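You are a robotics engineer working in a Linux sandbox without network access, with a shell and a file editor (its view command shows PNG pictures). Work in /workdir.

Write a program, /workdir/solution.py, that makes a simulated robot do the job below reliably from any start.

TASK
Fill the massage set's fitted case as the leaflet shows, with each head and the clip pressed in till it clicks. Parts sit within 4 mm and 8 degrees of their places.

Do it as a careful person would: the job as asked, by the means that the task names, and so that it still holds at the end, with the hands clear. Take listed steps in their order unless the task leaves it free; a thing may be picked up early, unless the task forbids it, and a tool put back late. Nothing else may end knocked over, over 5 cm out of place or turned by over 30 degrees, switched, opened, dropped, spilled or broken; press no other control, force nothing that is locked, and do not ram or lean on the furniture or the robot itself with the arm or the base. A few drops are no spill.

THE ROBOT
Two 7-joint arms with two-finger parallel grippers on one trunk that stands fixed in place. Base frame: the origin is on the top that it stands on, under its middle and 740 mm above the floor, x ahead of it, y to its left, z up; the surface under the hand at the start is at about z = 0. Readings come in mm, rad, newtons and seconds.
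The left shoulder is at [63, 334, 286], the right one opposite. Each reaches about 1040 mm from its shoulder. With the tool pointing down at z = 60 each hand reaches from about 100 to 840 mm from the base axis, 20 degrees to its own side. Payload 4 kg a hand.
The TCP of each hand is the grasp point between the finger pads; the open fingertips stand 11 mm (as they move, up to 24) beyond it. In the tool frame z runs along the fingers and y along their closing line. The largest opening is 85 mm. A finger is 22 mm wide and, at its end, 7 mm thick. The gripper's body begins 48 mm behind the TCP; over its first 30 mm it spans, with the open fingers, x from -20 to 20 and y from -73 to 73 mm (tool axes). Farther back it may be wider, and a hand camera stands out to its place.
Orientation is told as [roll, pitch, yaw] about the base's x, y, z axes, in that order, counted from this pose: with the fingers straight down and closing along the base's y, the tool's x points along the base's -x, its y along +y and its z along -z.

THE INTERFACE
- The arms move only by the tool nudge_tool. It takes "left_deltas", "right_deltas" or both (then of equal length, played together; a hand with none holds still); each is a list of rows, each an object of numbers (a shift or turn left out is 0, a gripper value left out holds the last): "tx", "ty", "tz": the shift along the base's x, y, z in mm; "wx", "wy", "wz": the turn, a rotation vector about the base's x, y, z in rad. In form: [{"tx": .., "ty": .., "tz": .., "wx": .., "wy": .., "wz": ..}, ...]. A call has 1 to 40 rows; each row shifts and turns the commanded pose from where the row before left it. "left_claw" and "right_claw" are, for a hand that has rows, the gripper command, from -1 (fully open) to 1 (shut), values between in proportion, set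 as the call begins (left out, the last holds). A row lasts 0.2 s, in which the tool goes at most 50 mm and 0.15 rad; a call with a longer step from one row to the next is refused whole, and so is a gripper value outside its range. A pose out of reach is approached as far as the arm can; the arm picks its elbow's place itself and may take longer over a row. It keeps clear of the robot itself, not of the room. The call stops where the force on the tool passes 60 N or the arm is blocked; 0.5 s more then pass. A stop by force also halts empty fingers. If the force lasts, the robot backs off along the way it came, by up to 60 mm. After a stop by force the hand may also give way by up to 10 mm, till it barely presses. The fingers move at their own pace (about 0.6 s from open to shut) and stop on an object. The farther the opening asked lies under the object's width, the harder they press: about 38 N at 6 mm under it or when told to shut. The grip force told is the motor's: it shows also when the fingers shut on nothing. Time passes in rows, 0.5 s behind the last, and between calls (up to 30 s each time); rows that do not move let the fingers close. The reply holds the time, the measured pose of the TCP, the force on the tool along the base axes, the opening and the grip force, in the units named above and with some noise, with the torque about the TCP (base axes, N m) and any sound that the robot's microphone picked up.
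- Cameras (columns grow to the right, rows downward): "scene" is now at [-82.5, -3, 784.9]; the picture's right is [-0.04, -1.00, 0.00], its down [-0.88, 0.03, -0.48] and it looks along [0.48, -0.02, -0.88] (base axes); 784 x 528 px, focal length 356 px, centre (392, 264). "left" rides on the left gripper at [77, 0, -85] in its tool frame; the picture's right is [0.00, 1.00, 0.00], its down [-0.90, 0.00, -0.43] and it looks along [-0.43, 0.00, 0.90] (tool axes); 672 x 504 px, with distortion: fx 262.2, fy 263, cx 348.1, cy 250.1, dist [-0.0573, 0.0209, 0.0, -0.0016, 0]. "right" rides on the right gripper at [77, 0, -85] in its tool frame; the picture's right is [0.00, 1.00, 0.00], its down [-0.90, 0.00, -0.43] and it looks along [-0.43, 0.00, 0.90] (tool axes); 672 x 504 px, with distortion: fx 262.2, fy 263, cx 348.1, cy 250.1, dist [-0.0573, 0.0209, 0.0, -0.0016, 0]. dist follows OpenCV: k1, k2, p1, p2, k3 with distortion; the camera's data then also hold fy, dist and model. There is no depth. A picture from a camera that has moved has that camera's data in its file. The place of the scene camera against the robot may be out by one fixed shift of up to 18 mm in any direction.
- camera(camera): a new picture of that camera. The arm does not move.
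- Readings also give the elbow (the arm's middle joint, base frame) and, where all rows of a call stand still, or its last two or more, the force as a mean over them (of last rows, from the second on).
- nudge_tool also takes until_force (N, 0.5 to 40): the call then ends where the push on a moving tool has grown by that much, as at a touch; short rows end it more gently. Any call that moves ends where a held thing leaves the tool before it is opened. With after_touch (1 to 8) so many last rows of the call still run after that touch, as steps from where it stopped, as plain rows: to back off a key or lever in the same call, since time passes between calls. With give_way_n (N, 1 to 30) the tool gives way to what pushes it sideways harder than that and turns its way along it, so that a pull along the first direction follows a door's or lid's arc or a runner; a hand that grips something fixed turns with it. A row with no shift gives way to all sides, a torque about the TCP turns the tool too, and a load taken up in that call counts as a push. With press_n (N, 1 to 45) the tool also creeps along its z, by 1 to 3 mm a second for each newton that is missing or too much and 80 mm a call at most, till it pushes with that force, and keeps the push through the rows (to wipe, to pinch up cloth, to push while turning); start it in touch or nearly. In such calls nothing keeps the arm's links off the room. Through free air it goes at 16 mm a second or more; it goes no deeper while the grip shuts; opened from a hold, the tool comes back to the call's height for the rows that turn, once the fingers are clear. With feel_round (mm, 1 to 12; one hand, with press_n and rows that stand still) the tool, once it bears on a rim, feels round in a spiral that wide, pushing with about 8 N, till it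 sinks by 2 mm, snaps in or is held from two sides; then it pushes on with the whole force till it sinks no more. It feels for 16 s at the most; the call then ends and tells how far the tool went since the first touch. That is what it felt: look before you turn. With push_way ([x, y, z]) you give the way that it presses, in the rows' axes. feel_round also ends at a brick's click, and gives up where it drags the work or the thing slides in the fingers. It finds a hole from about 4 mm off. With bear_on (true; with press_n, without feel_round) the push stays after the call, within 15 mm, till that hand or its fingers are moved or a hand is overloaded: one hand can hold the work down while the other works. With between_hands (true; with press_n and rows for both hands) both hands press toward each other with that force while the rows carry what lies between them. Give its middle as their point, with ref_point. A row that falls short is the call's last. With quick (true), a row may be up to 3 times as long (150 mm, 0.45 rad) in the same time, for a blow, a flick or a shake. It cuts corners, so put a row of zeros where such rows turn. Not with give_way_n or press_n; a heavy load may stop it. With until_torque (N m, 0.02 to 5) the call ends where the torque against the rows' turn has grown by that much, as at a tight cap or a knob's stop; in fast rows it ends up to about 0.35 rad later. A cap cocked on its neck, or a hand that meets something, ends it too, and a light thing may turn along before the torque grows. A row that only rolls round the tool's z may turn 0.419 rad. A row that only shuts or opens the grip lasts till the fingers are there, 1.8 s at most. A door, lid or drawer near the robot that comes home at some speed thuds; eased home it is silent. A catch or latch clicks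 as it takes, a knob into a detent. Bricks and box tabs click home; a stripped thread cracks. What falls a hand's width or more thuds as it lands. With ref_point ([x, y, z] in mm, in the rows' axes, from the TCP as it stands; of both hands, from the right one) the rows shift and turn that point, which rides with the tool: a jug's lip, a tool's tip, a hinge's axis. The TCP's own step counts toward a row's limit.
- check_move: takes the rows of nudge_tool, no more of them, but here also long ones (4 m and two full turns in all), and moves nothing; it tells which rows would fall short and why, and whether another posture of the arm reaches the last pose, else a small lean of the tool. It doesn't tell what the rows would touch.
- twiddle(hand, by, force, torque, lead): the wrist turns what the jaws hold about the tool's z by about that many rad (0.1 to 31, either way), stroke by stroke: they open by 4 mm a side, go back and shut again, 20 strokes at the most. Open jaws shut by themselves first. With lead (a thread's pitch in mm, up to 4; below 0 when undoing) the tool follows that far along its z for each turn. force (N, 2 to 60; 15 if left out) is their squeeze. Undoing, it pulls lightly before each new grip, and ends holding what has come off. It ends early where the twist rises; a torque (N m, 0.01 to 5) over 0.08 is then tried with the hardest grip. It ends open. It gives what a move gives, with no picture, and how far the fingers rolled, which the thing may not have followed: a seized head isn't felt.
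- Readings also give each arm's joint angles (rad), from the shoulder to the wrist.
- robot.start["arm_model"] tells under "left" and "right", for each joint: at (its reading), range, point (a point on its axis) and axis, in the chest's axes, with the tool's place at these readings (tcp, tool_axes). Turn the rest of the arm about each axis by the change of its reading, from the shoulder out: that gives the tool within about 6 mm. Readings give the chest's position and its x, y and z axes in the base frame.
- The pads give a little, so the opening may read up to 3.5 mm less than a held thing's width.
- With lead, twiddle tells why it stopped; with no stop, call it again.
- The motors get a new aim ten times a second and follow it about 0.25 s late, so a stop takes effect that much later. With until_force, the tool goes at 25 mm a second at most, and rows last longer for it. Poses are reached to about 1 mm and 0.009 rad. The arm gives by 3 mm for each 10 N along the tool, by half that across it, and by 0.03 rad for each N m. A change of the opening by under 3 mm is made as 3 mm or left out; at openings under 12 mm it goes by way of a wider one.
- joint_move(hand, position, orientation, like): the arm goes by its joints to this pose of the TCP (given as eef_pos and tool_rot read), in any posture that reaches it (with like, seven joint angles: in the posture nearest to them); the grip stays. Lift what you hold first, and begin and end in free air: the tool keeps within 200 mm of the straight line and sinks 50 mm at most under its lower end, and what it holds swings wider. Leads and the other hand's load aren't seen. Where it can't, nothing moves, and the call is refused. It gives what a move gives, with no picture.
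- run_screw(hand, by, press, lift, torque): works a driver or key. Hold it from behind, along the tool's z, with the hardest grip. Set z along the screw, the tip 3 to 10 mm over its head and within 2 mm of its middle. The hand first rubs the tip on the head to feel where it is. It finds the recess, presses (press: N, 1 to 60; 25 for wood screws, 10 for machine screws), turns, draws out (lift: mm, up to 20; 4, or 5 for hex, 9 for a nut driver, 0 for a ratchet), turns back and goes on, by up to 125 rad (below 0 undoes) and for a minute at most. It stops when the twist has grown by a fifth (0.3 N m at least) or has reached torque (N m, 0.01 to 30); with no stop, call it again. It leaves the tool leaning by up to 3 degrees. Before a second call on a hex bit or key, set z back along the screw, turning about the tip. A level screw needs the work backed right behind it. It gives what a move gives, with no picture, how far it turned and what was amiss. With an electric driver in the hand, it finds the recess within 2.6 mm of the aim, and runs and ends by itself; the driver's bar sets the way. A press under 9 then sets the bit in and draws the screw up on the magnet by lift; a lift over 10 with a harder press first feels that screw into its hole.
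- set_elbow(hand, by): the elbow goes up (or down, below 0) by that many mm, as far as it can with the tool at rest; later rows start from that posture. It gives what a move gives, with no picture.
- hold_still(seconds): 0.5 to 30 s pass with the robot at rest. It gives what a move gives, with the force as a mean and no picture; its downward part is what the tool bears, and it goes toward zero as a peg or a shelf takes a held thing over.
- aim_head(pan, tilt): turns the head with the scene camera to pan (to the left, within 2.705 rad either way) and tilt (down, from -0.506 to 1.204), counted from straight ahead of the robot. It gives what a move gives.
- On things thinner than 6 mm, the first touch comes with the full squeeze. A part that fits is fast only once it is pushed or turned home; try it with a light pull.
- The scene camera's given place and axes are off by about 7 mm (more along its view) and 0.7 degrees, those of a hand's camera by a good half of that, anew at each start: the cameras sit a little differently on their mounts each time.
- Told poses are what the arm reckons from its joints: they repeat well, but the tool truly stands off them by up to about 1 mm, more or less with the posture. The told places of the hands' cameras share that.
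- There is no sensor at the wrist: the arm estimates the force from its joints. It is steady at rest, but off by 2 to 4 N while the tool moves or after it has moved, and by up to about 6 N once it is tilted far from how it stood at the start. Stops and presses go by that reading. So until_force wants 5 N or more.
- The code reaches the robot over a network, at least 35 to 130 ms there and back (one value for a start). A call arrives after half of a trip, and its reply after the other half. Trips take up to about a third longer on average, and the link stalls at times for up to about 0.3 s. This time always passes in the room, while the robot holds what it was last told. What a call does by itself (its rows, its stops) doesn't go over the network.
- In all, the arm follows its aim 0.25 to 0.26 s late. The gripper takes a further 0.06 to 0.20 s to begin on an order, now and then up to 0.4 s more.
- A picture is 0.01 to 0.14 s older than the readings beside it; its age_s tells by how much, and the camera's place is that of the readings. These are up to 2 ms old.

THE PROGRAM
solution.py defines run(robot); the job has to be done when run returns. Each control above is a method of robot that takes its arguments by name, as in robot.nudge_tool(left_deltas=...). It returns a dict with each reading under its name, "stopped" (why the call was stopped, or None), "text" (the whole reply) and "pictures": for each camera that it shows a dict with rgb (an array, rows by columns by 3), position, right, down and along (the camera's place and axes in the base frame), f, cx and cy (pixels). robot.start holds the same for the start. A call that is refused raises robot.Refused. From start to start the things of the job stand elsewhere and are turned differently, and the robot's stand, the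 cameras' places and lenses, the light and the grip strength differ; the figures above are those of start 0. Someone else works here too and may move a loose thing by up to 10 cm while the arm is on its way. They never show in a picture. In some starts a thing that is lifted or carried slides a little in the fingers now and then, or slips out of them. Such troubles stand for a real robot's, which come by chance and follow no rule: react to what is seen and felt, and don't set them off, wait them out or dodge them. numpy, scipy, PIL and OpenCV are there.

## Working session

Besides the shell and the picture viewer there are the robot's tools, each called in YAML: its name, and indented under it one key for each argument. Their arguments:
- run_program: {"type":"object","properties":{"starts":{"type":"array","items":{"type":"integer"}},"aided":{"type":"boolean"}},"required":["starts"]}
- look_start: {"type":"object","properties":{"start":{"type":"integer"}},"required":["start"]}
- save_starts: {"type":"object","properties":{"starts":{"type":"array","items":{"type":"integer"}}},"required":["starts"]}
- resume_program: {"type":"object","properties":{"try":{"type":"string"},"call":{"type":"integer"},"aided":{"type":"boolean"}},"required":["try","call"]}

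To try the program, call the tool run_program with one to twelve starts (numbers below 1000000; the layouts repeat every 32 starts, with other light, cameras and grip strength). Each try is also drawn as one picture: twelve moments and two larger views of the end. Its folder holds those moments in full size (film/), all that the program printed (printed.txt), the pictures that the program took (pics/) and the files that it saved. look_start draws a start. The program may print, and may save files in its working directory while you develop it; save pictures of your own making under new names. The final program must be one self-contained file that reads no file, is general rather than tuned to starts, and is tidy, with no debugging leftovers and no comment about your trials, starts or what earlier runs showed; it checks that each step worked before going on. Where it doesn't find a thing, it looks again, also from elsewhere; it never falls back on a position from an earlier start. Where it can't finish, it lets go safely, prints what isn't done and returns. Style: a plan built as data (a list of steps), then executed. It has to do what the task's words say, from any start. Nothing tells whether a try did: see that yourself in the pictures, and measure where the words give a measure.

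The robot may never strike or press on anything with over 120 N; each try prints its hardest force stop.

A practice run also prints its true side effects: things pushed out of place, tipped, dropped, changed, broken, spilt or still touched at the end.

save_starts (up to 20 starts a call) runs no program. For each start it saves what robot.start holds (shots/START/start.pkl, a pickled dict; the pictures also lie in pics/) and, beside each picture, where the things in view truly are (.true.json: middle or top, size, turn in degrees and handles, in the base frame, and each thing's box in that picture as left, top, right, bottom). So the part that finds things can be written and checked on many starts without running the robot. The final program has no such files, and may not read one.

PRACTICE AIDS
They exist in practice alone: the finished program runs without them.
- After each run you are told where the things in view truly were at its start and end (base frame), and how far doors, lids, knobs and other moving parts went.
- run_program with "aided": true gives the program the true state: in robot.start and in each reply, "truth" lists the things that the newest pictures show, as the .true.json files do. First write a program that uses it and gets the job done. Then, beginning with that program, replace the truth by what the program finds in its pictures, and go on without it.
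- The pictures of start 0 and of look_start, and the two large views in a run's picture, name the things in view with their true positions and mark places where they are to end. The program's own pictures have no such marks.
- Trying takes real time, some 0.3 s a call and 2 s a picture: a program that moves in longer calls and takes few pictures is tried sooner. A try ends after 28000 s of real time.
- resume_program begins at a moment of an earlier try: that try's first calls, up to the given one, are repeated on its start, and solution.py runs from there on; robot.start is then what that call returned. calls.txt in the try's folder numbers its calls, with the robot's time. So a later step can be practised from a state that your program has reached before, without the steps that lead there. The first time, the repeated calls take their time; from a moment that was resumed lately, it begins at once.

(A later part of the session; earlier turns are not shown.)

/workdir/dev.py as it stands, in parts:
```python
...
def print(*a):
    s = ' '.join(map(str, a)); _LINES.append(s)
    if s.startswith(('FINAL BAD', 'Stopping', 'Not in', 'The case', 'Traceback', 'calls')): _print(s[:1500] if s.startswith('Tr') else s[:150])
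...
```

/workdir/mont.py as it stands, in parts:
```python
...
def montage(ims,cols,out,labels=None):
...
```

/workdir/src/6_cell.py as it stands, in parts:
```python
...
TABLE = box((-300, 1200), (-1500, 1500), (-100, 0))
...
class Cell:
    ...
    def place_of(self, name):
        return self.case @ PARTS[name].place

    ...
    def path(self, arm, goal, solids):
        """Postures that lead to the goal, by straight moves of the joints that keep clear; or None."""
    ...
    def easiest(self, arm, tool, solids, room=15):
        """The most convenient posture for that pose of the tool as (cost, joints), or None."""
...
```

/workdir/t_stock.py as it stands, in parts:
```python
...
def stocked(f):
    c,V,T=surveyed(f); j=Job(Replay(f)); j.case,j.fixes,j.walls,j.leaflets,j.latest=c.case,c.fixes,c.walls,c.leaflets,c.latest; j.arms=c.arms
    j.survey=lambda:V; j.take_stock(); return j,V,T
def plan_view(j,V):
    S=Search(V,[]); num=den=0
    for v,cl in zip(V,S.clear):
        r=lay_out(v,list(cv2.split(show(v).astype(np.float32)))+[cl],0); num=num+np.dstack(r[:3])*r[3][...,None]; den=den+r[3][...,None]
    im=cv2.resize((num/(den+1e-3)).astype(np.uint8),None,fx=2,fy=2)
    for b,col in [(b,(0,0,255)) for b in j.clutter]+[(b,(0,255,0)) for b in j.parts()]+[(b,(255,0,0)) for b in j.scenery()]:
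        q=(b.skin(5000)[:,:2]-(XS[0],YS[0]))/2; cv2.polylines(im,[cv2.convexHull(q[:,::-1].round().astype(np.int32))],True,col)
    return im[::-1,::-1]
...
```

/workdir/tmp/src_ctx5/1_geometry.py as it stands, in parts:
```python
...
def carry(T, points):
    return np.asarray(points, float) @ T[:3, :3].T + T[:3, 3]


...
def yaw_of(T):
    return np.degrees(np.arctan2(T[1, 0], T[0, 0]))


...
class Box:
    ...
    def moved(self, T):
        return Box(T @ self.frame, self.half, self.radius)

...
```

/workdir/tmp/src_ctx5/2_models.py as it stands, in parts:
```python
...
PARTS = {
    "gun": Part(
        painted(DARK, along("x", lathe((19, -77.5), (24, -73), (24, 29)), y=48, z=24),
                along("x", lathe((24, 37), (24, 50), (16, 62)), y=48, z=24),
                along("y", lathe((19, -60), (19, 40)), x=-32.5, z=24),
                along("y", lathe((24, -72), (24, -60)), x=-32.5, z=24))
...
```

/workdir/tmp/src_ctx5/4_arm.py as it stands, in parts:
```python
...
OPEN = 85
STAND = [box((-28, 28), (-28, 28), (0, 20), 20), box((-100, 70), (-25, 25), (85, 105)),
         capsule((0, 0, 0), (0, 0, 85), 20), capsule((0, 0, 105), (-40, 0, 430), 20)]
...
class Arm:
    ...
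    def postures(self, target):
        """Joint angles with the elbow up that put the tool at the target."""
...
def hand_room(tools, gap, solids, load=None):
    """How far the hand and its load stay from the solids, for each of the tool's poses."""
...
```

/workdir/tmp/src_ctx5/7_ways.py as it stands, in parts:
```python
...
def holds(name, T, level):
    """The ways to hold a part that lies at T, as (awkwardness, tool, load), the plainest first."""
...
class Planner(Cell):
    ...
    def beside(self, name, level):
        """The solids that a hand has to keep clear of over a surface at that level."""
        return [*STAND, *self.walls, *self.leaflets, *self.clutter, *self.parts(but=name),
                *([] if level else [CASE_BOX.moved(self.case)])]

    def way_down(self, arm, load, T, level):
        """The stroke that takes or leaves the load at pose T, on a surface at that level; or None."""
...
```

```bash
cd /workdir && cat src/8_job.py
```

```text
# ---------------------------------------------------------------------------- the job

# How far a thing may be off, in mm along and in degrees about the axes.
IN_THE_HAND = np.array([1.5, 1, 1, 2, 3, 2])  # a held part, in the tool's axes
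SLIPPED = np.array([8, 1.5, 8, 5, 25, 5])
SEEN_CLOSE = np.array([5, 5, 0.7, 0.15, 0.15, 2])  # the case, as one camera sees it
FALLEN = np.array([20, 20, 6, 10, 10, 20])  # a part that may lean on something
TOUCH, TAMP, PRESSES = 10, 18, (24, 30, 36)  # N
GIVE, SPLAY = 1.1, 0.24  # the most that the arm gives way upward (mm for each N), and the share of it outward
SEATED, ENTERED = 2.5, 9  # the heights over its seat up to which a part counts as right down, and as past the rim
TOLERANCE = 4
MOVES_PER_STEP = 30


class Job(Planner):
    def __init__(self, robot):
        super().__init__(robot)
        self.done = []
        self.taken = set()  # the parts that have been in a hand
        self.doubted = set()  # those that were looked for anew because no hand could get at them
        self.lost = {}  # where each missing part was last
        self.stood_high = []  # a part's name for each time that it was not right down
        self.way_out = {}  # for a hand that is down among things, the free pose from which it went in

    # ------------------------------------------------------------------------ seeing

    def take_stock(self):
        views = self.survey()
        search = Search(views, self.scenery())
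        for name in sorted(PARTS, key=lambda name: -PARTS[name].size):
            measure = partial(fit_part, others=search.others)
            worth, T = search.find(PARTS[name], PARTS[name].rests[:1], 0, measure, self.in_workplace)
            if worth:
                self.poses[name] = T
                if DARK in PARTS[name].colours:
                    search = Search(views, self.scenery() + self.parts())
        self.clutter = Search(views, self.scenery() + self.parts()).clutter()

    def lose(self, name, why):
        self.lost[name] = carry(self.poses.pop(name), PARTS[name].middle)
        raise Trouble(f"the {name} {why}")

    def search_for(self, name, views):
        """The part's likeliest pose on the foam, half in or on the case, or on the table; as in Search.find."""
        part, case = PARTS[name], CASE_BOX.moved(self.case)
        known, darks = self.walls + self.leaflets + self.parts(), self.darks()
        strange = self.clutter if name in self.taken else []  # it stood there while the part was elsewhere
        measure = partial(fit_part, others=[*known, case], darks=darks, slack=FALLEN)
        above, beside = Search(views, known + darks * (DARK in part.colours)), Search(views, [*known, case])
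        places = [(above, FOAM_TOP, self.over_case),
                  (above, FLOOR + 4, lambda spot: case.distance(spot) < part.size),
                  (beside, 0, lambda spot: self.in_workplace(spot) and clearance(spot[None], 0, strange) > 0)]
        return max((search.find(part, part.rests, level, measure, where) for search, level, where in places),
                   key=lambda option: option[0])

    def find_again(self, name):
        """Looks for a missing part where it was and then all over, till it has been seen from close by."""
        part, spot, circled = PARTS[name], self.lost.get(name), []
        self.call("hold_still", seconds=1.5)
        views = [self.look(camera) for camera in self.fixes]
        for k in range(6):
            if spot is None:
                views += self.look_over(views, self.table_points(), wanted=2 + k, most=5)
            else:
                close = []
                for arm in sorted(self.arms.values(), key=lambda arm: np.linalg.norm(arm.points[1] - spot)):
                    close += self.circle(arm, spot * (1, 1, 0), (170,), most=3 - len(close))
                views += close
                circled.append(spot)
            views.append(self.look("scene"))
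            worth, T = self.search_for(name, views)
            spot = carry(T, part.middle) if worth else None
            if worth and any(np.hypot(*(spot - other)[:2]) < 90 for other in circled):
                if worth > 0.35 - 0.06 * k:  # the longer nothing better turns up, the less it takes
                    self.poses[name] = T
                    self.clutter = [b for b in self.clutter if np.hypot(*(b.frame[:2, 3] - spot[:2])) > part.size]
                    return
                spot = None
        raise DeadEnd(f"the {name} is not in sight")

    def refit(self, stroke, share):
        """Measures where the part lies, with the camera of the hand that is about to take it."""
        name = stroke.load.name
        if within(self.poses[name], self.place_of(name), 9, 1):  # its pocket holds it
            return self.poses[name]
        found = fit_part(PARTS[name], self.poses[name], [self.look(stroke.arm.side)], self.parts(but=name),
                         self.darks(but=name), reaches=(9, 7, 5, 3, 2, 2))
        if not found.good(share, 15):
            self.failed.append(stroke)
            self.lose(name, "is not where it was")
        self.poses[name] = found.pose
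        return found.pose

    def case_in(self, view, arm):
        """The case's pose as this view shows it. If it has been moved, all in it has moved along."""
        others = self.parts() + (arm.load.boxes(arm.tool) if arm.load else [])
        found = fit_case(self.case, [view], others, slack=SEEN_CLOSE)
        if found.total < 15:
            return self.case
        if found.share > 0.55 and apart(found.pose, self.case)[0] < 4:
            return found.pose
        self.withdraw(arm)
        before, self.case = self.case, self.find_case_anew([self.look("scene"), self.look(arm.side)])[0]
        for name, T in self.poses.items():
            if within(T, before @ PARTS[name].place, 9, 1):
                self.poses[name] = self.case @ inverse(before) @ T
        raise Trouble("the case is not where it was")

    def check_grip(self, arm):
        load = arm.load
        if load and arm.gap < load.width / 2:
            self.poses[load.name], arm.load = arm.tool @ load.pose, None
            place = self.place_of(load.name)
            if PARTS[load.name].tops and np.hypot(*(self.poses[load.name] - place)[:2, 3]) < 8:
                self.poses[load.name] = place
                raise Trouble(f"the {load.name} slipped out over its pocket")
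            self.lose(load.name, "slipped out of the fingers")

    def check_load(self, arm, views):
        """Makes sure that the load is still held, and measures in the views how it sits in the hand."""
        self.check_grip(arm)
        T, frame = arm.tool @ arm.load.pose, arm.tool @ shift(z=10)
        measure = partial(fit_part, PARTS[arm.load.name], views=views, darks=self.darks(), frame=frame)
        best, refined = measure(T, reaches=()), measure(T, slack=IN_THE_HAND)
        if len(views) > 1 or refined.share > best.share + 0.05:
            best = refined
        if not best.good(0.55, 15):
            guesses = [frame @ shift(z=z) @ turn("y", pitch) @ inverse(frame) @ T
                       for pitch, z in product(range(-45, 46, 15), (0, 6))]
            slipped = max((measure(guess, reaches=(14, 10, 7, 5, 3, 2, 2), slack=SLIPPED) for guess in guesses),
                          key=lambda found: found.share * found.count - sum(apart(found.pose, T)) / 2)
            if slipped.share > best.share + 0.12 and slipped.count > best.count:
                best = slipped
        arm.load.pose = inverse(arm.tool) @ best.pose

    def check_seat(self, name):
        """Feels with a fingertip whether a part that has been laid in is right down in its pocket."""
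        for spot in PARTS[name].tops:
            if stroke := self.way_to_touch(name, spot):
                self.go_to_start(stroke)
                self.set_out(stroke, stroke.end)
                if not self.feel(stroke.arm, shift(z=-15) @ stroke.end):
                    self.lose(name, "is not in its pocket")
                if stroke.arm.tool[2, 3] - stroke.end[2, 3] > SEATED:
                    self.press(stroke.arm, TAMP, sink=8)
                high = stroke.arm.tool[2, 3] - stroke.end[2, 3]
                self.withdraw(stroke.arm)
                if high > (SEATED if self.stood_high.count(name) < 2 else TOLERANCE):
                    self.stood_high.append(name)
                    self.poses[name] = shift(z=high * 0.6) @ self.poses[name]
                    raise Trouble(f"the {name} stands {high:.0f} mm too high")
                if high < -SEATED:
                    self.lose(name, "is not in its pocket")
        self.done.append(name)

    # ------------------------------------------------------------------------ handling

    def go_to_start(self, stroke):
        if not stroke.arm.load and abs(stroke.arm.gap - stroke.opening) > 3:
            self.set_fingers(stroke.arm, stroke.opening)
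        with self.relying_on(stroke):
            self.travel(stroke.arm, stroke.postures[0], stroke.postures[1:])

    @contextmanager
    def relying_on(self, stroke):
        """Where the arms don't get to the stroke, another one is chosen next."""
        try:
            yield
        except Trouble:
            if not any(arm.load and arm.gap < arm.load.width / 2 for arm in self.arms.values()):
                self.failed.append(stroke)
            raise

    def give_up_on(self, stroke, why):
        self.failed.append(stroke)
        raise Trouble(f"the {stroke.arm.side} hand {why} the {stroke.load.name}")

    def set_out(self, stroke, end):
        """Makes sure that the stroke's end is in reach, and notes the way back from it."""
        rows = rows_between(stroke.arm.aim, end, 25)
        if "fall short" in self.call("check_move", **{f"{stroke.arm.side}_deltas": rows})["text"]:
            self.give_up_on(stroke, "falls short with")
        self.way_out[stroke.arm.side] = stroke.start[:3, 3] - stroke.end[:3, 3] + end[:3, 3]

    def withdraw(self, arm):
        """Takes the hand back to the free place from which it went in."""
        if arm.side in self.way_out:
            way = self.way_out[arm.side] - arm.aim[:3, 3]
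            self.slide(arm, pose(way / 4) @ arm.aim, step=8)
            self.slide(arm, pose(way * 3 / 4) @ arm.aim)
            del self.way_out[arm.side]

    def grip(self, stroke, end):
        """Shuts the fingers, with the tool about at `end`; that centres the part between them."""
        arm, load = stroke.arm, copy.copy(stroke.load)
        self.set_fingers(arm, 0)
        if not load.width - 5 < arm.gap < load.width + 3:
            self.set_fingers(arm, stroke.opening)
            self.give_up_on(stroke, "got no proper grip on")
        load.pose = pose(carry(inverse(arm.tool), end[:3, 3]) * (1, 0, 1)) @ load.pose
        arm.load = load

    def let_go(self, stroke, T):
        """Opens the fingers and leaves the load at pose T."""
        self.set_fingers(stroke.arm, stroke.opening)
        self.poses[stroke.load.name], stroke.arm.load = T, None

    def pick(self, stroke):
        arm, name, planned = stroke.arm, stroke.load.name, self.poses[stroke.load.name]
        self.go_to_start(stroke)
        end = self.refit(stroke, 0.55) @ inverse(planned) @ stroke.end
        if not within(end, stroke.end, 5, 6):
            return
        end[2, 3] = stroke.end[2, 3]
        self.set_out(stroke, end)
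        self.feel(arm, end)
        if not within(self.refit(stroke, 0.35) @ inverse(planned) @ stroke.end, end, 9, 8):
            raise Trouble(f"the {name} has moved")
        if not within(arm.tool, end, 3, 3):
            self.give_up_on(stroke, "met something on its way to")
        self.grip(stroke, end)
        del self.poses[name]
        self.taken.add(name)
        self.withdraw(arm)

    def hand_over(self, giving, taking):
        giver, taker = giving.arm, taking.arm
        offset = inverse(giving.end @ giver.load.pose) @ taking.end
        if abs(taker.gap - taking.opening) > 3:
            self.set_fingers(taker, taking.opening)
        with self.relying_on(taking):
            self.travel(giver, giving.postures[1])
            self.travel(taker, taking.postures[0], meeting=True)
        self.check_load(giver, [self.look(taker.side), self.look(giver.side)])
        end = giver.tool @ giver.load.pose @ offset
        if not within(end, taking.end, 8, 8):
            return
        self.set_out(taking, end)
        self.slide(taker, end @ shift(z=-40))
        self.feel(taker, end)
        self.check_grip(giver)
        if not within(taker.tool, end, 3, 3):
            self.give_up_on(taking, "met something on its way to")
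        self.grip(taking, end)
        del self.way_out[taker.side]
        self.set_fingers(giver, giving.opening)
        giver.load, self.way_out[giver.side] = None, giving.start[:3, 3]
        self.withdraw(giver)
        self.check_load(taker, [self.look(taker.side), self.look(giver.side)])

    def set_down(self, stroke):
        arm, T = stroke.arm, stroke.end @ stroke.load.pose
        self.go_to_start(stroke)
        self.check_load(arm, [self.look(arm.side)])
        end = T @ inverse(arm.load.pose)
        if not within(end, stroke.end, 8, 8):
            return
        self.set_out(stroke, end)
        self.feel(arm, shift(z=-8) @ end)
        self.check_grip(arm)
        self.let_go(stroke, shift(z=-carry(T, PARTS[arm.load.name].cloud)[:, 2].min()) @ T)
        self.withdraw(arm)

    def miss(self, stroke, why):
        """Notes that the load, as it is held now, did not go in by that stroke."""
        self.check_grip(stroke.arm)
        stroke.arm.load.misses += (stroke.end,)
        raise Trouble(f"the {stroke.load.name} {why}")

    def line_up(self, stroke, place):
        """Brings the load just over its place, steering by the hand's camera; tells whether it got there."""
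        arm, above = stroke.arm, shift(z=FOAM_TOP + 4 - FLOOR)
        view = self.look(arm.side)
        self.check_load(arm, [view])
        end = self.case_in(view, arm) @ place @ inverse(arm.load.pose)
        if not within(end, stroke.end, 8, 8):
            return False
        self.set_out(stroke, end)
        self.slide(arm, shift(z=85) @ end)
        if self.feel(arm, above @ end):
            self.miss(stroke, "met something on its way in")
        for _ in range(3):
            wanted = above @ self.case_in(self.look(arm.side), arm) @ place @ inverse(arm.load.pose)
            close = within(wanted @ arm.load.pose, arm.tool @ arm.load.pose, 1, 1)
            self.slide(arm, wanted @ inverse(arm.tool) @ arm.aim)
            if close:
                break
        return True

    def height(self, arm):
        """How much farther the load can be lowered into its pocket."""
        self.check_grip(arm)
        return min((arm.tool @ arm.load.pose)[2, 3] - FLOOR, lowest(arm.tool, arm.gap) - FOAM_TOP)

    def lower_in(self, stroke, snug):
        """Lowers the load into its pocket; where it stops too high, the hand feels round for the opening."""
        arm = stroke.arm
        allowed = ENTERED if snug else 0 if stroke.load.name in self.stood_high else SEATED
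        self.feel(arm, shift(z=-self.height(arm) - 12) @ arm.aim, force=TOUCH, step=3)
        if self.height(arm) > allowed and not self.clicked:
            start = arm.aim
            self.nudge(arm, [{}] * 2, press_n=TOUCH, feel_round=4, push_way=[0, 0, -1])
            arm.aim, way = arm.tool, (arm.tool - start)[:3, 3]
            if snug and self.height(arm) < ENTERED and np.hypot(*way[:2]) > 2.5:  # it would lean in its hole
                self.feel(arm, pose(np.r_[1.5 * unit(way[:2]), way[2]]) @ start)
        if self.height(arm) > ENTERED and not self.clicked:
            self.miss(stroke, "stays on the rim")

    def press(self, arm, force, sink):
        """Pushes straight down on something that may sink by that much, and eases off again."""
        start, inward = arm.aim, unit((arm.points[1] - arm.aim[:3, 3]) * (1, 1, 0))
        self.feel(arm, pose(force * GIVE * (SPLAY * inward - UP) - sink * UP) @ start, force=force, step=2)
        eased = shift(z=arm.tool[2, 3] - start[2, 3]) @ start
        self.nudge(arm, rows_between(arm.aim, eased, 8))
        arm.aim = eased

    def press_home(self, stroke):
        """Presses ever harder till the load clicks, lifting it a little between the tries."""
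        arm = stroke.arm
        for force in PRESSES:
            self.press(arm, force, sink=max(self.height(arm), 2))
            if self.clicked:
                return
            self.feel(arm, shift(z=3) @ arm.aim)
        self.miss(stroke, "does not click")

    def put_in(self, action, stroke):
        name, place = stroke.load.name, inverse(self.case) @ stroke.end @ stroke.load.pose
        self.go_to_start(stroke)
        if not self.line_up(stroke, place):
            return
        self.clicked = False
        self.lower_in(stroke, snug=action == "press")
        if action == "press":
            self.press_home(stroke)
        self.let_go(stroke, self.place_of(name))
        if self.clicked and action == "press":
            self.done.append(name)
        self.withdraw(stroke.arm)

    # ------------------------------------------------------------------------ the steps

    def advance(self, action, name):
        """Takes the part one move nearer to its place."""
        for arm in self.arms.values():
            self.withdraw(arm)
            self.check_grip(arm)
        arm = next((arm for arm in self.arms.values() if arm.load), None)
        if arm is None and name not in self.poses:
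            self.find_again(name)
        elif arm is None and action == "lay" and within(self.poses[name], self.place_of(name), 1, 1):
            self.check_seat(name)
        elif arm is None and (stroke := self.way_to_take(name, self.poses[name])):
            self.pick(stroke)
        elif arm and (stroke := self.way_in(arm, arm.load)):
            self.put_in(action, stroke)
        elif arm and (strokes := self.way_across(arm, arm.load)):
            self.hand_over(*strokes)
        elif arm and (stroke := self.way_to_set_down(arm, arm.load)):
            self.set_down(stroke)
        elif self.failed:
            self.failed.clear()
        elif arm is None and name not in self.doubted:
            self.doubted.add(name)
            self.lose(name, "can't be taken from where it seems to lie")
        else:
            raise DeadEnd(f"there is no way on for the {name}")

    def carry_out(self, action, name):
        self.failed.clear()
        for _ in range(MOVES_PER_STEP):
            try:
                self.advance(action, name)
            except Trouble as trouble:
                print(f"{name}: {trouble}")
            if name in self.done:
                return
        raise DeadEnd(f"the {name} did not go in")

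    def stand_down(self):
        """Lays down whatever is still held and takes the hands clear."""
        for arm, _ in product(self.arms.values(), range(4)):
            try:
                self.withdraw(arm)
                self.check_grip(arm)
                if arm.load:
                    self.set_down(self.way_to_set_down(arm, arm.load, useful=False) or self.way_straight_down(arm))
            except Trouble as trouble:
                print(trouble)


def run(robot):
    job = Job(robot)
    try:
        job.take_stock()
        for action, name in PLAN:
            job.carry_out(action, name)
    except (Trouble, DeadEnd) as reason:
        print(f"Stopping: {reason}.")
    job.stand_down()
    missing = [name for _, name in PLAN if name not in job.done]
    print(f"Not in the case: {', '.join(missing)}." if missing else "The case is filled.")
```

```bash
cd /workdir && cat src/4_arm.py src/6_cell.py
```

```text
# ---------------------------------------------------------------------------- the arms

DOWN = pose(axes=np.diag([-1.0, 1, -1]))  # the tool pointing straight down
OPEN = 85
STAND = [box((-28, 28), (-28, 28), (0, 20), 20), box((-100, 70), (-25, 25), (85, 105)),
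         capsule((0, 0, 0), (0, 0, 85), 20), capsule((0, 0, 105), (-40, 0, 430), 20)]
STAND += [b for y in (-332, 332) for b in (capsule((60, y, 0), (60, y, 286), 48),
                                           capsule((60, y, 285), (60, y, 287), 68))]


def tip_reach(gap):
    """How far the fingertips stand beyond the TCP at that opening."""
    return min(24.0, np.sqrt(57.15 ** 2 - (gap / 2 - 4.9) ** 2) - 32.04)


@lru_cache(None)
def hand_boxes(gap):
    """The hand in the tool's frame: the four boxes of the fingers' ends come first."""
    tip, half = tip_reach(gap), gap / 2
    layers = [(11, half, half + 7, tip - 37.5, tip), (9, half + 7, half + 13, tip - 40, tip - 7),
              (18, half + 1, half + 34, tip - 58, tip - 36), (18, 20, 72, -92, tip - 50)]
    return [box((-x, x), (s * a, s * b), (low, high)) for x, a, b, low, high in layers for s in (-1, 1)] + [
        box((-20, 20), (-42, 42), (-112, -48)), box((66, 102), (-15, 15), (-116, -76)),
        box((37, 75), (-15, 15), (-125, -100)), box((35, 88), (-46, 46), (-168, -122)),
        box((-57, -35), (-20, 20), (-122, -83))]


@lru_cache(None)
def hand_skin(gap):
    return np.vstack([b.skin(11 if k < 4 else 22) for k, b in enumerate(hand_boxes(gap))])


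@dataclass
class Load:
    """A held part and its pose in the tool's frame."""
    name: str
    pose: np.ndarray
    width: float
    misses: tuple = ()  # the tool's poses at which it did not go in

    def boxes(self, tool):
        return [b.moved(tool @ self.pose) for b in PARTS[self.name].boxes]


class Arm:
    """One arm's kinematics, and its state as last read."""

    def __init__(self, side, start):
        model, chest = start["arm_model"][side], np.array(start["chest position"])
        self.side, self.sign = side, 1 if side == "left" else -1
        self.zero = np.array(model["at"])
        self.low, self.high = np.array(model["range"]).T
        self.points, self.axes = np.array(model["point"]) + chest, unit(np.array(model["axis"]))
        self.crosses = np.array([np.cross(np.eye(3), axis) for axis in self.axes])
        self.home = pose(np.array(model["tcp"]) + chest, squared_up(np.array(model["tool_axes"]).T))
        self.load = None
        self.read(start)
        self.aim = self.tool  # the commanded pose
        self.mount = inverse(self.tool) @ camera_pose(start["pictures"][side])

    def read(self, reply):
        axes = Rotation.from_euler("xyz", reply[f"{self.side}_tool_rot"]).as_matrix()
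        self.tool = pose(reply[f"{self.side}_eef_pos"], axes) @ DOWN
        self.joints = np.array(reply[f"{self.side}_joint angles"])
        self.gap = float(reply[f"{self.side}_finger_gap"])
        self.force = np.array(reply[f"{self.side}_force"])

    def forward(self, joints):
        """For rows of joint angles: the tool's poses, and the joints' places and axes."""
        T = np.tile(np.eye(4), (len(joints), 1, 1))
        R, offset = T[:, :3, :3].copy(), T[:, :3, 3].copy()
        points, axes = np.zeros((2, len(joints), 7, 3))
        for k, cross in enumerate(self.crosses):
            points[:, k], axes[:, k] = R @ self.points[k] + offset, R @ self.axes[k]
            angle = (joints[:, k] - self.zero[k])[:, None, None]
            R = R @ (np.eye(3) + np.sin(angle) * cross + (1 - np.cos(angle)) * (cross @ cross))
            offset = points[:, k] - R @ self.points[k]
        T[:, :3, :3], T[:, :3, 3] = R, offset
        return T @ self.home, points, axes

    def solve(self, target, joints, hold_swivel=False):
        """Moves each row of joint angles till the tool is at the target; tells which get there."""
        for _ in range(25):
            tools, points, axes = self.forward(joints)
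            turns = Rotation.from_matrix(target[:3, :3] @ tools[:, :3, :3].transpose(0, 2, 1)).as_rotvec()
            miss = np.c_[(target[:3, 3] - tools[:, :3, 3]) / 400, turns]
            if np.abs(miss).max() < 5e-4:
                break
            J = np.concatenate([np.cross(axes, tools[:, None, :3, 3] - points) / 400, axes], 2)
            J[:, 2] *= not hold_swivel
            step = (J @ np.linalg.solve(J.transpose(0, 2, 1) @ J + 1e-4 * np.eye(6), miss[..., None]))[..., 0]
            joints = joints + step / np.maximum(np.abs(step).max(1, keepdims=True) / 0.6, 1)
        return joints, np.abs(miss).max(1) < 2e-3

    def postures(self, target):
        """Joint angles with the elbow up that put the tool at the target."""
        wrist = carry(target, (0, 0, -309)) - self.points[1]
        swivels = np.array([0, -0.4, 0.4, -0.8, 0.8, -1.25, 1.25])
        bearing = -np.arctan2(wrist[1], wrist[0])
        seeds = np.array([(bearing - 0.7 * s, 0.4, s, 1.6, 0, 1.1, 0) for s in swivels])
        left = target[:3, :3].T @ self.forward(seeds)[0][:, :3, :3]
        seeds[:, 6] -= np.arctan2(left[:, 1, 0] - left[:, 0, 1], left[:, 0, 0] + left[:, 1, 1])
        joints, there = self.solve(target, seeds, hold_swivel=True)
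        joints = (joints + np.pi) % (2 * np.pi) - np.pi
        return joints[there & (self.leeway(joints) > 0.06) & (joints[:, 1] > -0.9)]

    def leeway(self, joints):
        """How far the joints are from their limits."""
        return np.minimum(joints - self.low, self.high - joints).min(-1)

    def links(self, joints):
        """The tool's poses, and the links as (ends, other ends, radius)."""
        tools, points, axes = self.forward(joints)
        shoulder, elbow, wrist = points[:, 1], points[:, 3], points[:, 5]
        return tools, [(0.6 * shoulder + 0.4 * elbow, elbow, 48), (elbow, wrist, 44),
                       (elbow - 20 * axes[:, 3], elbow + 20 * axes[:, 3], 48),
                       (wrist - 10 * axes[:, 5], wrist + 10 * axes[:, 5], 42),
                       (wrist, (tools @ (0, 0, -135, 1))[:, :3], 38)]

    def boxes(self, joints=None, gap=None, load=None):
        """The arm as it stands, or as it would with those joints, opening and load."""
        if joints is None:
            joints, gap, load = self.joints, self.gap, self.load
        tools, links = self.links(joints[None])
        tool = self.tool if joints is self.joints else tools[0]
        return ([capsule(a[0], b[0], radius) for a, b, radius in links]
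                + [capsule(self.points[1], links[0][0][0], 48)]
                + [b.moved(tool) for b in hand_boxes(round(gap))] + (load.boxes(tool) if load else []))

    def room(self, joints, solids):
        """How far the links stay from the solids, for each row of joint angles."""
        links = self.links(joints)[1]
        counts = [int(np.linalg.norm(a[0] - b[0]) / 35) + 2 for a, b, _ in links]
        balls = [np.linspace(a, b, n, axis=1) for (a, b, _), n in zip(links, counts)]
        return clearance(np.concatenate(balls, 1), np.repeat([r for _, _, r in links], counts), solids)


def hand_room(tools, gap, solids, load=None):
    """How far the hand and its load stay from the solids, for each of the tool's poses."""
    skin = hand_skin(round(gap))
    if load:
        skin = np.vstack([skin, carry(load.pose, PARTS[load.name].skin)])
    tools = np.asarray(tools)
    return clearance(skin @ tools[:, :3, :3].transpose(0, 2, 1) + tools[:, None, :3, 3], 0, solids)


# ---------------------------------------------------------------------------- moving about

TABLE = box((-300, 1200), (-1500, 1500), (-100, 0))
ROW_KEYS = ("tx", "ty", "tz", "wx", "wy", "wz")


def rows_between(A, B, step):
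    """Equal rows that take the tool from pose A to pose B, each `step` mm long at the most."""
    change = np.r_[B[:3, 3] - A[:3, 3], Rotation.from_matrix(B[:3, :3] @ A[:3, :3].T).as_rotvec()]
    count = int(max(np.linalg.norm(change[:3]) / step, np.linalg.norm(change[3:]) / 0.1)) + 1
    return [dict(zip(ROW_KEYS, (change / count).tolist()))] * count


def tucked(joints):
    """The posture with the same bearing and roll whose hand hangs high over the table."""
    return np.array([joints[0] + 0.7 * joints[2], 0.15, 0, 1.55, 0, 1.44, joints[6]])


class Cell:
    """The robot in its room: what is known to stand where, and moves that keep clear of it."""

    def __init__(self, robot):
        self.robot = robot
        self.arms = {side: Arm(side, robot.start) for side in ("left", "right")}
        self.fixes = {camera: np.eye(4) for camera in ("scene", *self.arms)}
        self.latest = {}  # the newest view of each camera
        self.case, self.poses = None, {}
        self.walls, self.leaflets = [], []
        self.clicked = False
        self.failed = []  # strokes that went wrong
        self.clutter = [box((-300, 1200), (-1500, 1500), (0, 90))]  # till the table has been looked over

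    def other(self, arm):
        return self.arms["right" if arm.side == "left" else "left"]

    def parts(self, but=None):
        return [b.moved(T) for name, T in self.poses.items() if name != but for b in PARTS[name].boxes]

    def darks(self, but=None):
        """The dark things, before which a dark outline does not show."""
        return [b.moved(self.case) for b in CASE_DARKS] + [
            b.moved(T) for name, T in self.poses.items() if name != but and DARK in PARTS[name].colours
            for b in PARTS[name].boxes]

    def place_of(self, name):
        return self.case @ PARTS[name].place

    def over_case(self, point):
        return (np.abs(carry(inverse(self.case), point)) < CASE_BOX.half)[:2].all()

    def in_workplace(self, point):
        """Whether the point is on the table, and not among the things of the job to the right."""
        return point[0] > -60 and point[1] > self.case[1, 3] - 700

    def scenery(self):
        return self.walls + self.leaflets + [CASE_BOX.moved(self.case)]

    def solids(self, but=None):
        return [TABLE, *STAND, *self.scenery(), *self.clutter, *self.parts(but)]

    def call(self, control, **arguments):
        try:
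            reply = getattr(self.robot, control)(**arguments)
        except self.robot.Refused as refusal:
            raise Trouble(f"{control} was refused: {refusal}") from refusal
        if "left_eef_pos" in reply:
            for arm in self.arms.values():
                arm.read(reply)
        self.clicked |= any(sound in str(reply.get("heard")) for sound in ("snap", "click"))
        return reply

    def view(self, camera, picture):
        blockers = STAND + [b for arm in self.arms.values() for b in arm.boxes(arm.joints, arm.gap)]
        self.latest[camera] = View(picture, camera, self.fixes[camera], blockers)
        return self.latest[camera]

    def look(self, camera):
        return self.view(camera, self.call("camera", camera=camera)["pictures"][camera])

    def foresee(self, arm, tool):
        """The view that the arm's camera would have with the tool at that pose."""
        view = copy.copy(self.latest[arm.side])
        view.eye = tool @ arm.mount @ self.fixes[arm.side]
        view.blockers = STAND + [b.moved(tool) for b in hand_boxes(round(arm.gap))]
        return view

    def nudge(self, arm, rows, opening=None, **options):
        if opening is not None:
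            options[f"{arm.side}_claw"] = float(np.clip(1 - 2 * opening / OPEN, -1, 1))
        return self.call("nudge_tool", **{f"{arm.side}_deltas": rows}, **options)

    def set_fingers(self, arm, opening):
        """Opens or shuts the fingers and waits till they are there."""
        return self.nudge(arm, [{}] * 5, opening)

    def slide(self, arm, target, step=30, opening=None):
        """Moves the tool straight to the target through free air."""
        for _ in range(2):
            reply = self.nudge(arm, rows_between(arm.aim, target, step), opening)
            distance, angle = apart(arm.tool, target)
            arm.aim = target if distance < 1.5 and angle < 1 and not reply["stopped"] else arm.tool
            if reply["stopped"]:
                raise Trouble(f"the {arm.side} hand was stopped: {reply['stopped']}")
            if arm.aim is target:
                return
        if distance > 3 or angle > 2:
            raise Trouble(f"the {arm.side} hand fell short by {distance:.0f} mm and {angle:.0f} degrees")

    def feel(self, arm, target, force=8, step=5):
        """Moves the tool straight towards the target till it touches something; tells whether it did."""
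        way = unit(target[:3, 3] - arm.aim[:3, 3])
        touched = bool(self.nudge(arm, rows_between(arm.aim, target, step), until_force=force)["stopped"])
        arm.aim = pose(touched * ((arm.tool - target)[:3, 3] @ way) * way) @ target
        return touched

    def room(self, arm, joints, solids):
        """How far the whole arm with its load stays from the solids, for each row of joint angles."""
        return np.minimum(arm.room(joints, solids) - 5, hand_room(arm.forward(joints)[0], arm.gap, solids, arm.load))

    def path(self, arm, goal, solids):
        """Postures that lead to the goal, by straight moves of the joints that keep clear; or None."""
        ends = np.array([arm.joints, goal])
        least = self.room(arm, ends, solids) - 2
        stops = [*ends, *map(tucked, ends), tucked(ends.mean(0))]
        for joints, tool in zip(ends, arm.forward(ends)[0]):
            for way in (shift(z=90), shift(-60, 0, 180)):
                raised, there = arm.solve(way @ tool, joints[None])
                stops += list(raised[there])
        scatter = np.random.default_rng(len(stops)).uniform(-1, 1, (14, 7)) * (0.8, 0.4, 0.5, 0.4, 0.5, 0.4, 1)
        stops = np.vstack([stops, tucked(ends.mean(0)) + scatter])
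        usable = np.r_[True, True, (arm.leeway(stops[2:]) > 0.1) & (self.room(arm, stops[2:], solids) > 20)]
        stops = stops[usable]

        def free(a, b):
            joints = np.linspace(a, b, int((np.abs(b - a) @ (24, 24, 16, 16, 12, 12, 5))) + 3)
            line = arm.forward(joints)[0][:, :3, 3]
            way = unit(line[-1] - line[0])
            if (np.linalg.norm(np.cross(line - line[0], way), axis=1).max() > 170
                    or line[:, 2].min() < min(line[0, 2], line[-1, 2]) - 35):
                return False
            away = np.linalg.norm(line[:, None] - arm.forward(ends)[0][:, :3, 3], axis=2)
            return (self.room(arm, joints, solids) >= np.minimum((least + 0.08 * away).min(1), 18)).all()

        queue, settled = [(0.0, [0])], set()
        while queue:
            cost, trail = heapq.heappop(queue)
            if trail[-1] in settled or (len(trail) > 1 and not free(*stops[trail[-2:]])):
                continue
            if trail[-1] == 1:
                return stops[trail[1:]]
            settled.add(trail[-1])
            for k in set(range(len(stops))) - settled:
                heapq.heappush(queue, (cost + 1 + np.abs(stops[k] - stops[trail[-1]]).max(), trail + [k]))
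        return None

    def follow(self, arm, postures, splits=2):
        """Moves the joints straight from posture to posture; a move that is refused is tried in halves."""
        for joints, tool in zip(postures, arm.forward(postures)[0]):
            try:
                reply = self.call("joint_move", hand=arm.side, position=tool[:3, 3].tolist(), like=joints.tolist(),
                                  orientation=Rotation.from_matrix((tool @ DOWN)[:3, :3]).as_euler("xyz").tolist())
            except Trouble:
                if not splits:
                    raise
                self.follow(arm, np.linspace(arm.joints, joints, 3)[1:], splits - 1)
                continue
            arm.aim = arm.tool if reply["stopped"] else tool
            if reply["stopped"] or apart(arm.tool, tool)[0] > 10:
                raise Trouble(f"the {arm.side} arm did not get through: {reply['stopped']}")

    def park(self, arm, keep_free):
        """Takes the arm to a high place, away from the boxes."""
        solids = self.solids() + self.other(arm).boxes()
        places = np.array([tucked(arm.joints)] * 60)
        places[:, [0, 1, 6]] = list(product(-arm.sign * np.array([-0.3, 0, 0.3, 0.6, 1.0]), (0.15, -0.2),
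                                            (arm.joints[6], -2.4, -1.2, 0, 1.2, 2.4)))
        places[:, 5] -= places[:, 1] - 0.15
        room = self.room(arm, places, keep_free)
        costs = np.abs(places - arm.joints) @ (1, 1, 0, 0, 0, 0, 1) + (40 - room) / 4
        for k in np.argsort(costs):
            if room[k] > 5 and self.room(arm, places[k:k + 1], solids)[0] > 20:
                postures = self.path(arm, places[k], solids)
                if postures is not None:
                    return self.follow(arm, postures)
        raise Trouble(f"the {arm.side} arm can't get out of the way")

    def travel(self, arm, goal, beyond=(), meeting=False):
        """Takes the arm to a posture. The other arm first makes way for it and for the postures beyond."""
        other, solids = self.other(arm), self.solids()
        ends = np.array([goal, *beyond])
        postures = None
        if meeting or self.room(arm, ends, other.boxes()).min() > 25:
            postures = self.path(arm, goal, solids + other.boxes())
        if postures is None and not meeting:
            alone = self.path(arm, goal, solids)
            if alone is not None:
                trail = np.vstack([arm.joints, alone, ends])
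                trail = np.vstack([np.linspace(a, b, 4) for a, b in zip(trail, trail[1:])])
                self.park(other, [b for joints in trail for b in arm.boxes(joints, arm.gap, arm.load)])
                postures = self.path(arm, goal, solids + other.boxes())
        if postures is None:
            raise Trouble(f"there is no free way for the {arm.side} arm")
        self.follow(arm, postures)

    def easiest(self, arm, tool, solids, room=15):
        """The most convenient posture for that pose of the tool as (cost, joints), or None."""
        postures = arm.postures(tool)
        if not len(postures):
            return None
        free = arm.room(postures, solids)
        costs = (0.3 * np.abs(postures - arm.joints).max(1) + 0.8 * np.abs(postures[:, 2]) + (40 - free) / 15
                 + 4 * np.maximum(0.3 - arm.leeway(postures), 0) + 4 * np.maximum(0.4 - np.abs(postures[:, 5]), 0))
        k = np.argmin(costs + 100 * (free < room))
        return (costs[k], postures[k]) if free[k] >= room else None

    def vantages(self, arm, tools):
        """Those of the tool's poses that the arm can safely take, each as (cost, joints, tool)."""
        solids = self.solids()
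        for tool in tools:
            if hand_room([tool], arm.gap, solids, arm.load)[0] > 30:
                found = self.easiest(arm, tool, solids, 25)
                if found:
                    yield (*found, tool)

    # ------------------------------------------------------------------------ getting to know the room

    def find_case_anew(self, views):
        """Finds the case in the views, or else with the head turned."""
        for k, pan in enumerate([None] * len(views) + [0, 0.4, -0.4]):
            if pan is not None:
                self.call("aim_head", pan=pan, tilt=1.1)
            view = views[k] if pan is None else self.look("scene")
            found = find_case(view, self.parts() if self.poses else ())
            if found.good(0.6, 120):
                return levelled(found.pose), view
        raise Trouble("the case is not in sight")

    def take_bearings(self, views, margin):
        """Calibrates the cameras on the case, then finds the leaflets and the walls."""
        self.case, fixes = calibrate(self.case, views)
        self.fixes.update(fixes)
        feet = find_leaflets(views, [b.frame @ inverse(LEAFLET_BOX.frame) for b in self.leaflets])
        self.leaflets = [Box(foot @ LEAFLET_BOX.frame, LEAFLET_BOX.half, margin) for foot in feet]
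        back, left = find_walls(views, self.leaflets + [CASE_BOX.moved(self.case)])
        self.walls = [box((back - margin - 3, back + 900), (-1500, 1500), (0, 1500)),
                      box((-500, 1500), (left - margin - 3, left + 900), (0, 1500))]

    def circle(self, arm, middle, heights, most):
        """Views of a place from up to four sides, from those heights in turn."""
        homeward = unit((arm.points[1] - middle) * (1, 1, 0))
        views, sides = [], [0, 1, 2, 3]
        while sides and len(views) < most:
            options = []
            for side, aside in product(sides, (0, 80, -80, 160, 240)):
                spot = middle + homeward * aside + (0, 0, heights[side % len(heights)])
                for cost, joints, _ in self.vantages(arm, [pose(spot) @ turn("z", 90 * side) @ DOWN]):
                    options.append((cost + abs(aside) / 50, side, joints))
            if not options:
                break
            _, side, joints = min(options, key=lambda option: option[0])
            sides.remove(side)
            with suppress(Trouble):
                self.travel(arm, joints)
                views.append(self.look(arm.side))
        return views

    def look_over(self, views, points, wanted, most):
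        """Further views, each from where it adds most, till the points have been seen well enough."""
        others = self.leaflets + self.walls
        lack = wanted - sum(sight(view, points, others) for view in views) * np.ones(len(points))
        tools = [shift(x, y, 260) @ turn("z", yaw) @ turn("y", -lean) @ DOWN for x, y, yaw, lean in
                 product(range(140, 620, 110), range(-660, 700, 120), range(0, 360, 90), (0, 20))]
        tools = [T for T in tools if np.linalg.norm(points - T[:3, 3], axis=1).min() < 400]
        options = [(arm, joints, sight(self.foresee(arm, tool), points, others)) for arm in self.arms.values()
                   for _, joints, tool in self.vantages(arm, [T for T in tools if T[1, 3] * arm.sign > -100])]
        more = []
        while options and len(more) < most:
            gains = [np.minimum(shown, np.maximum(lack, 0)) @ np.maximum(lack, 0)
                     / (6 + np.abs(joints - arm.joints).max()) for arm, joints, shown in options]
            if max(gains) < 0.001 * len(points):
                break
            arm, joints, _ = options.pop(int(np.argmax(gains)))
            with suppress(Trouble):
                self.travel(arm, joints)
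                more.append(self.look(arm.side))
                lack -= sight(more[-1], points, others)
        return more

    def table_points(self):
        """Points all over the free table, as far as the hands reach."""
        ys = np.arange(min(self.case[1, 3] - 620, -680), 800, 30)
        points = np.array(list(product(range(30, 760, 30), ys, [15])), float)
        return points[clearance(points[:, None], 0, self.scenery() + STAND) > 15]

    def survey(self):
        views = [self.view(camera, picture) for camera, picture in self.robot.start["pictures"].items()]
        self.case, view = self.find_case_anew(sorted(views, key=lambda view: view.camera != "scene"))
        views += [view] * (view not in views)
        self.take_bearings(views, margin=12)
        for arm in self.arms.values():
            views += self.circle(arm, self.case[:3, 3], (170, 240), most=4)
        self.take_bearings(views, margin=2)
        views += self.look_over(views, self.table_points(), wanted=2, most=8)
        views.append(self.look("scene"))
        self.take_bearings(views, margin=0)
        return views
```

```bash
cd /workdir && cat t_stock.py && cat b.sh build.sh && ls runs | tail -20 && ls runs/022_start40
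```

```text
# t_stock.py FOLDER : what take_stock makes of the logged survey
from t_find3 import *
def stocked(f):
    c,V,T=surveyed(f); j=Job(Replay(f)); j.case,j.fixes,j.walls,j.leaflets,j.latest=c.case,c.fixes,c.walls,c.leaflets,c.latest; j.arms=c.arms
    j.survey=lambda:V; j.take_stock(); return j,V,T
def plan_view(j,V):
    S=Search(V,[]); num=den=0
    for v,cl in zip(V,S.clear):
        r=lay_out(v,list(cv2.split(show(v).astype(np.float32)))+[cl],0); num=num+np.dstack(r[:3])*r[3][...,None]; den=den+r[3][...,None]
    im=cv2.resize((num/(den+1e-3)).astype(np.uint8),None,fx=2,fy=2)
    for b,col in [(b,(0,0,255)) for b in j.clutter]+[(b,(0,255,0)) for b in j.parts()]+[(b,(255,0,0)) for b in j.scenery()]:
        q=(b.skin(5000)[:,:2]-(XS[0],YS[0]))/2; cv2.polylines(im,[cv2.convexHull(q[:,::-1].round().astype(np.int32))],True,col)
    return im[::-1,::-1]
if __name__=='__main__':
    ims=[]
    for f in sys.argv[1:]:
        j,V,T=stocked(f); print(f,'back',j.walls[0].frame[0,3]-j.walls[0].half[0],'left',j.walls[1].frame[1,3]-j.walls[1].half[1]); ims.append(plan_view(j,V))
    montage(ims,2,'tmp/a.png')
#!/bin/bash
python /workdir/brief.py "$@" | grep -v "^   [a-z]*\[[0-9]*: [LR][0-9]* x \(refused \)\?[LR][0-9]* \(refused \)\?\(snap \)\?b[0-9.]* \(round[^ ]* \)\?\(snap \)\?p24$" | grep -v "^   calls"
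#!/bin/bash
# build.sh [final | extra files]
cd /workdir
if [ "$1" = final ]; then cat src/[0-9]*.py > solution.py; else cat src/[0-9]*.py "$@" dev.py > solution.py; fi
python -m py_compile solution.py && wc -l solution.py
019_start19
019_start20
020_start19
020_start32
020_start45
020_start47
020_start48
020_start50
021_start35
021_start37
021_start38
021_start39
021_start43
021_start52
022_start33
022_start34
022_start36
022_start38
022_start40
022_start41
calls.txt
dbg.txt
film
film.png
log.pkl
pics
printed.txt
rec.pkl
solution.py
```

```bash
cd /workdir && cat > tmp/f40.py <<'E'
import sys; sys.path.insert(0,'/workdir')
from t_stock import *
import pickle
j,V,T=stocked('022_start40')
montage([plan_view(j,V)],1,'tmp/a.png')
for n,P in j.poses.items(): print(n, carry(P,PARTS[n].middle).round(0), round(yaw_of(P)))
print('leaf',[(b.frame[:3,3].round(),b.half) for b in j.leaflets]); print('back',j.walls[0].frame[0,3]-j.walls[0].half[0])
for n in ('gun','clip','ball','flat','bullet'): j.poses[n]=j.place_of(n)
name='fork'; P=j.poses[name]
own=[b.moved(P) for b in PARTS[name].boxes]
groups={'stand':STAND,'walls':j.walls,'leaf':j.leaflets,'clutter':j.clutter,**{n:[b.moved(Q) for b in PARTS[n].boxes] for n,Q in j.poses.items() if n!=name}}
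for aw,tool,load in holds(name,P,0)[:400]:
    r={k:hand_room([tool],load.width+8,g)[0] for k,g in groups.items() if g}
    k=min(r,key=r.get)
    if r[k]>-3:
        print(round(aw,1),load.width,tool[:3,2].round(2),tool[:3,0].round(2),k,round(r[k],1),'own',hand_room([tool], min(load.width + 20, OPEN), own)[0].round(1),[ (len(a.postures(tool)), j.easiest(a,tool,j.beside(name,0)+[TABLE],8) is not None) for a in j.arms.values()], [j.way_down(a,load,tool@load.pose,0) is not None for a in j.arms.values()])
E
python tmp/f40.py 2>&1 | head -70; cat runs/022_start40/printed.txt | tail
```

```text
gun [ 72. 481.  24.] 176
clip [ 70. 206.  10.] -175
battery [427. 593.  17.] 26
bottle [ 233. -141.   38.] 96
charger [114.  -4.  32.] 108
wedge [ 355. -237.   11.] -164
fork [596.  36.  10.] 28
bullet [ 421. -151.   12.] -120
ball [  67. -227.   16.] -96
flat [ 351. -149.   15.] -168
cushion [ 513. -151.   18.] -132
dome [502.  26.  14.] 108
leaf [(array([607., 306., 104.]), array([ 65., 212., 150.])), (array([ 619., -719.,  104.]), array([ 65., 212., 150.]))]
back 693.0
6.0 66.0 [ 0.04  0.02 -1.  ] [ 0.47 -0.88  0.  ] leaf -2.3 own 9.5 [(7, True), (7, True)] [False, False]
7.5 66.0 [-0.09  0.25 -0.97] [ 0.47 -0.85 -0.26] walls 0.2 own 9.5 [(7, True), (6, True)] [False, False]
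8.0 36 [ 0.44  0.24 -0.87] [0.76 0.41 0.5 ] leaf -2.3 own 10.0 [(7, True), (6, True)] [False, False]
8.0 36 [ 0.44  0.24 -0.87] [-0.76 -0.41 -0.5 ] leaf -2.3 own 10.0 [(7, True), (6, True)] [False, False]
Stopping: there is no way on for the fork.
Not in the case: fork, cushion, wedge, dome, battery, charger, bottle.
FINAL BAD ['fork', 'cushion', 'wedge', 'dome', 'battery', 'charger', 'bottle'] gun 0.4/0/0 clip 0.9/0/0 ball 0.6/1/0 flat 1.6/1/0 bullet 1.6/3/0 fork 
calls 343 clock 717.4 real 533 cpu 137
```

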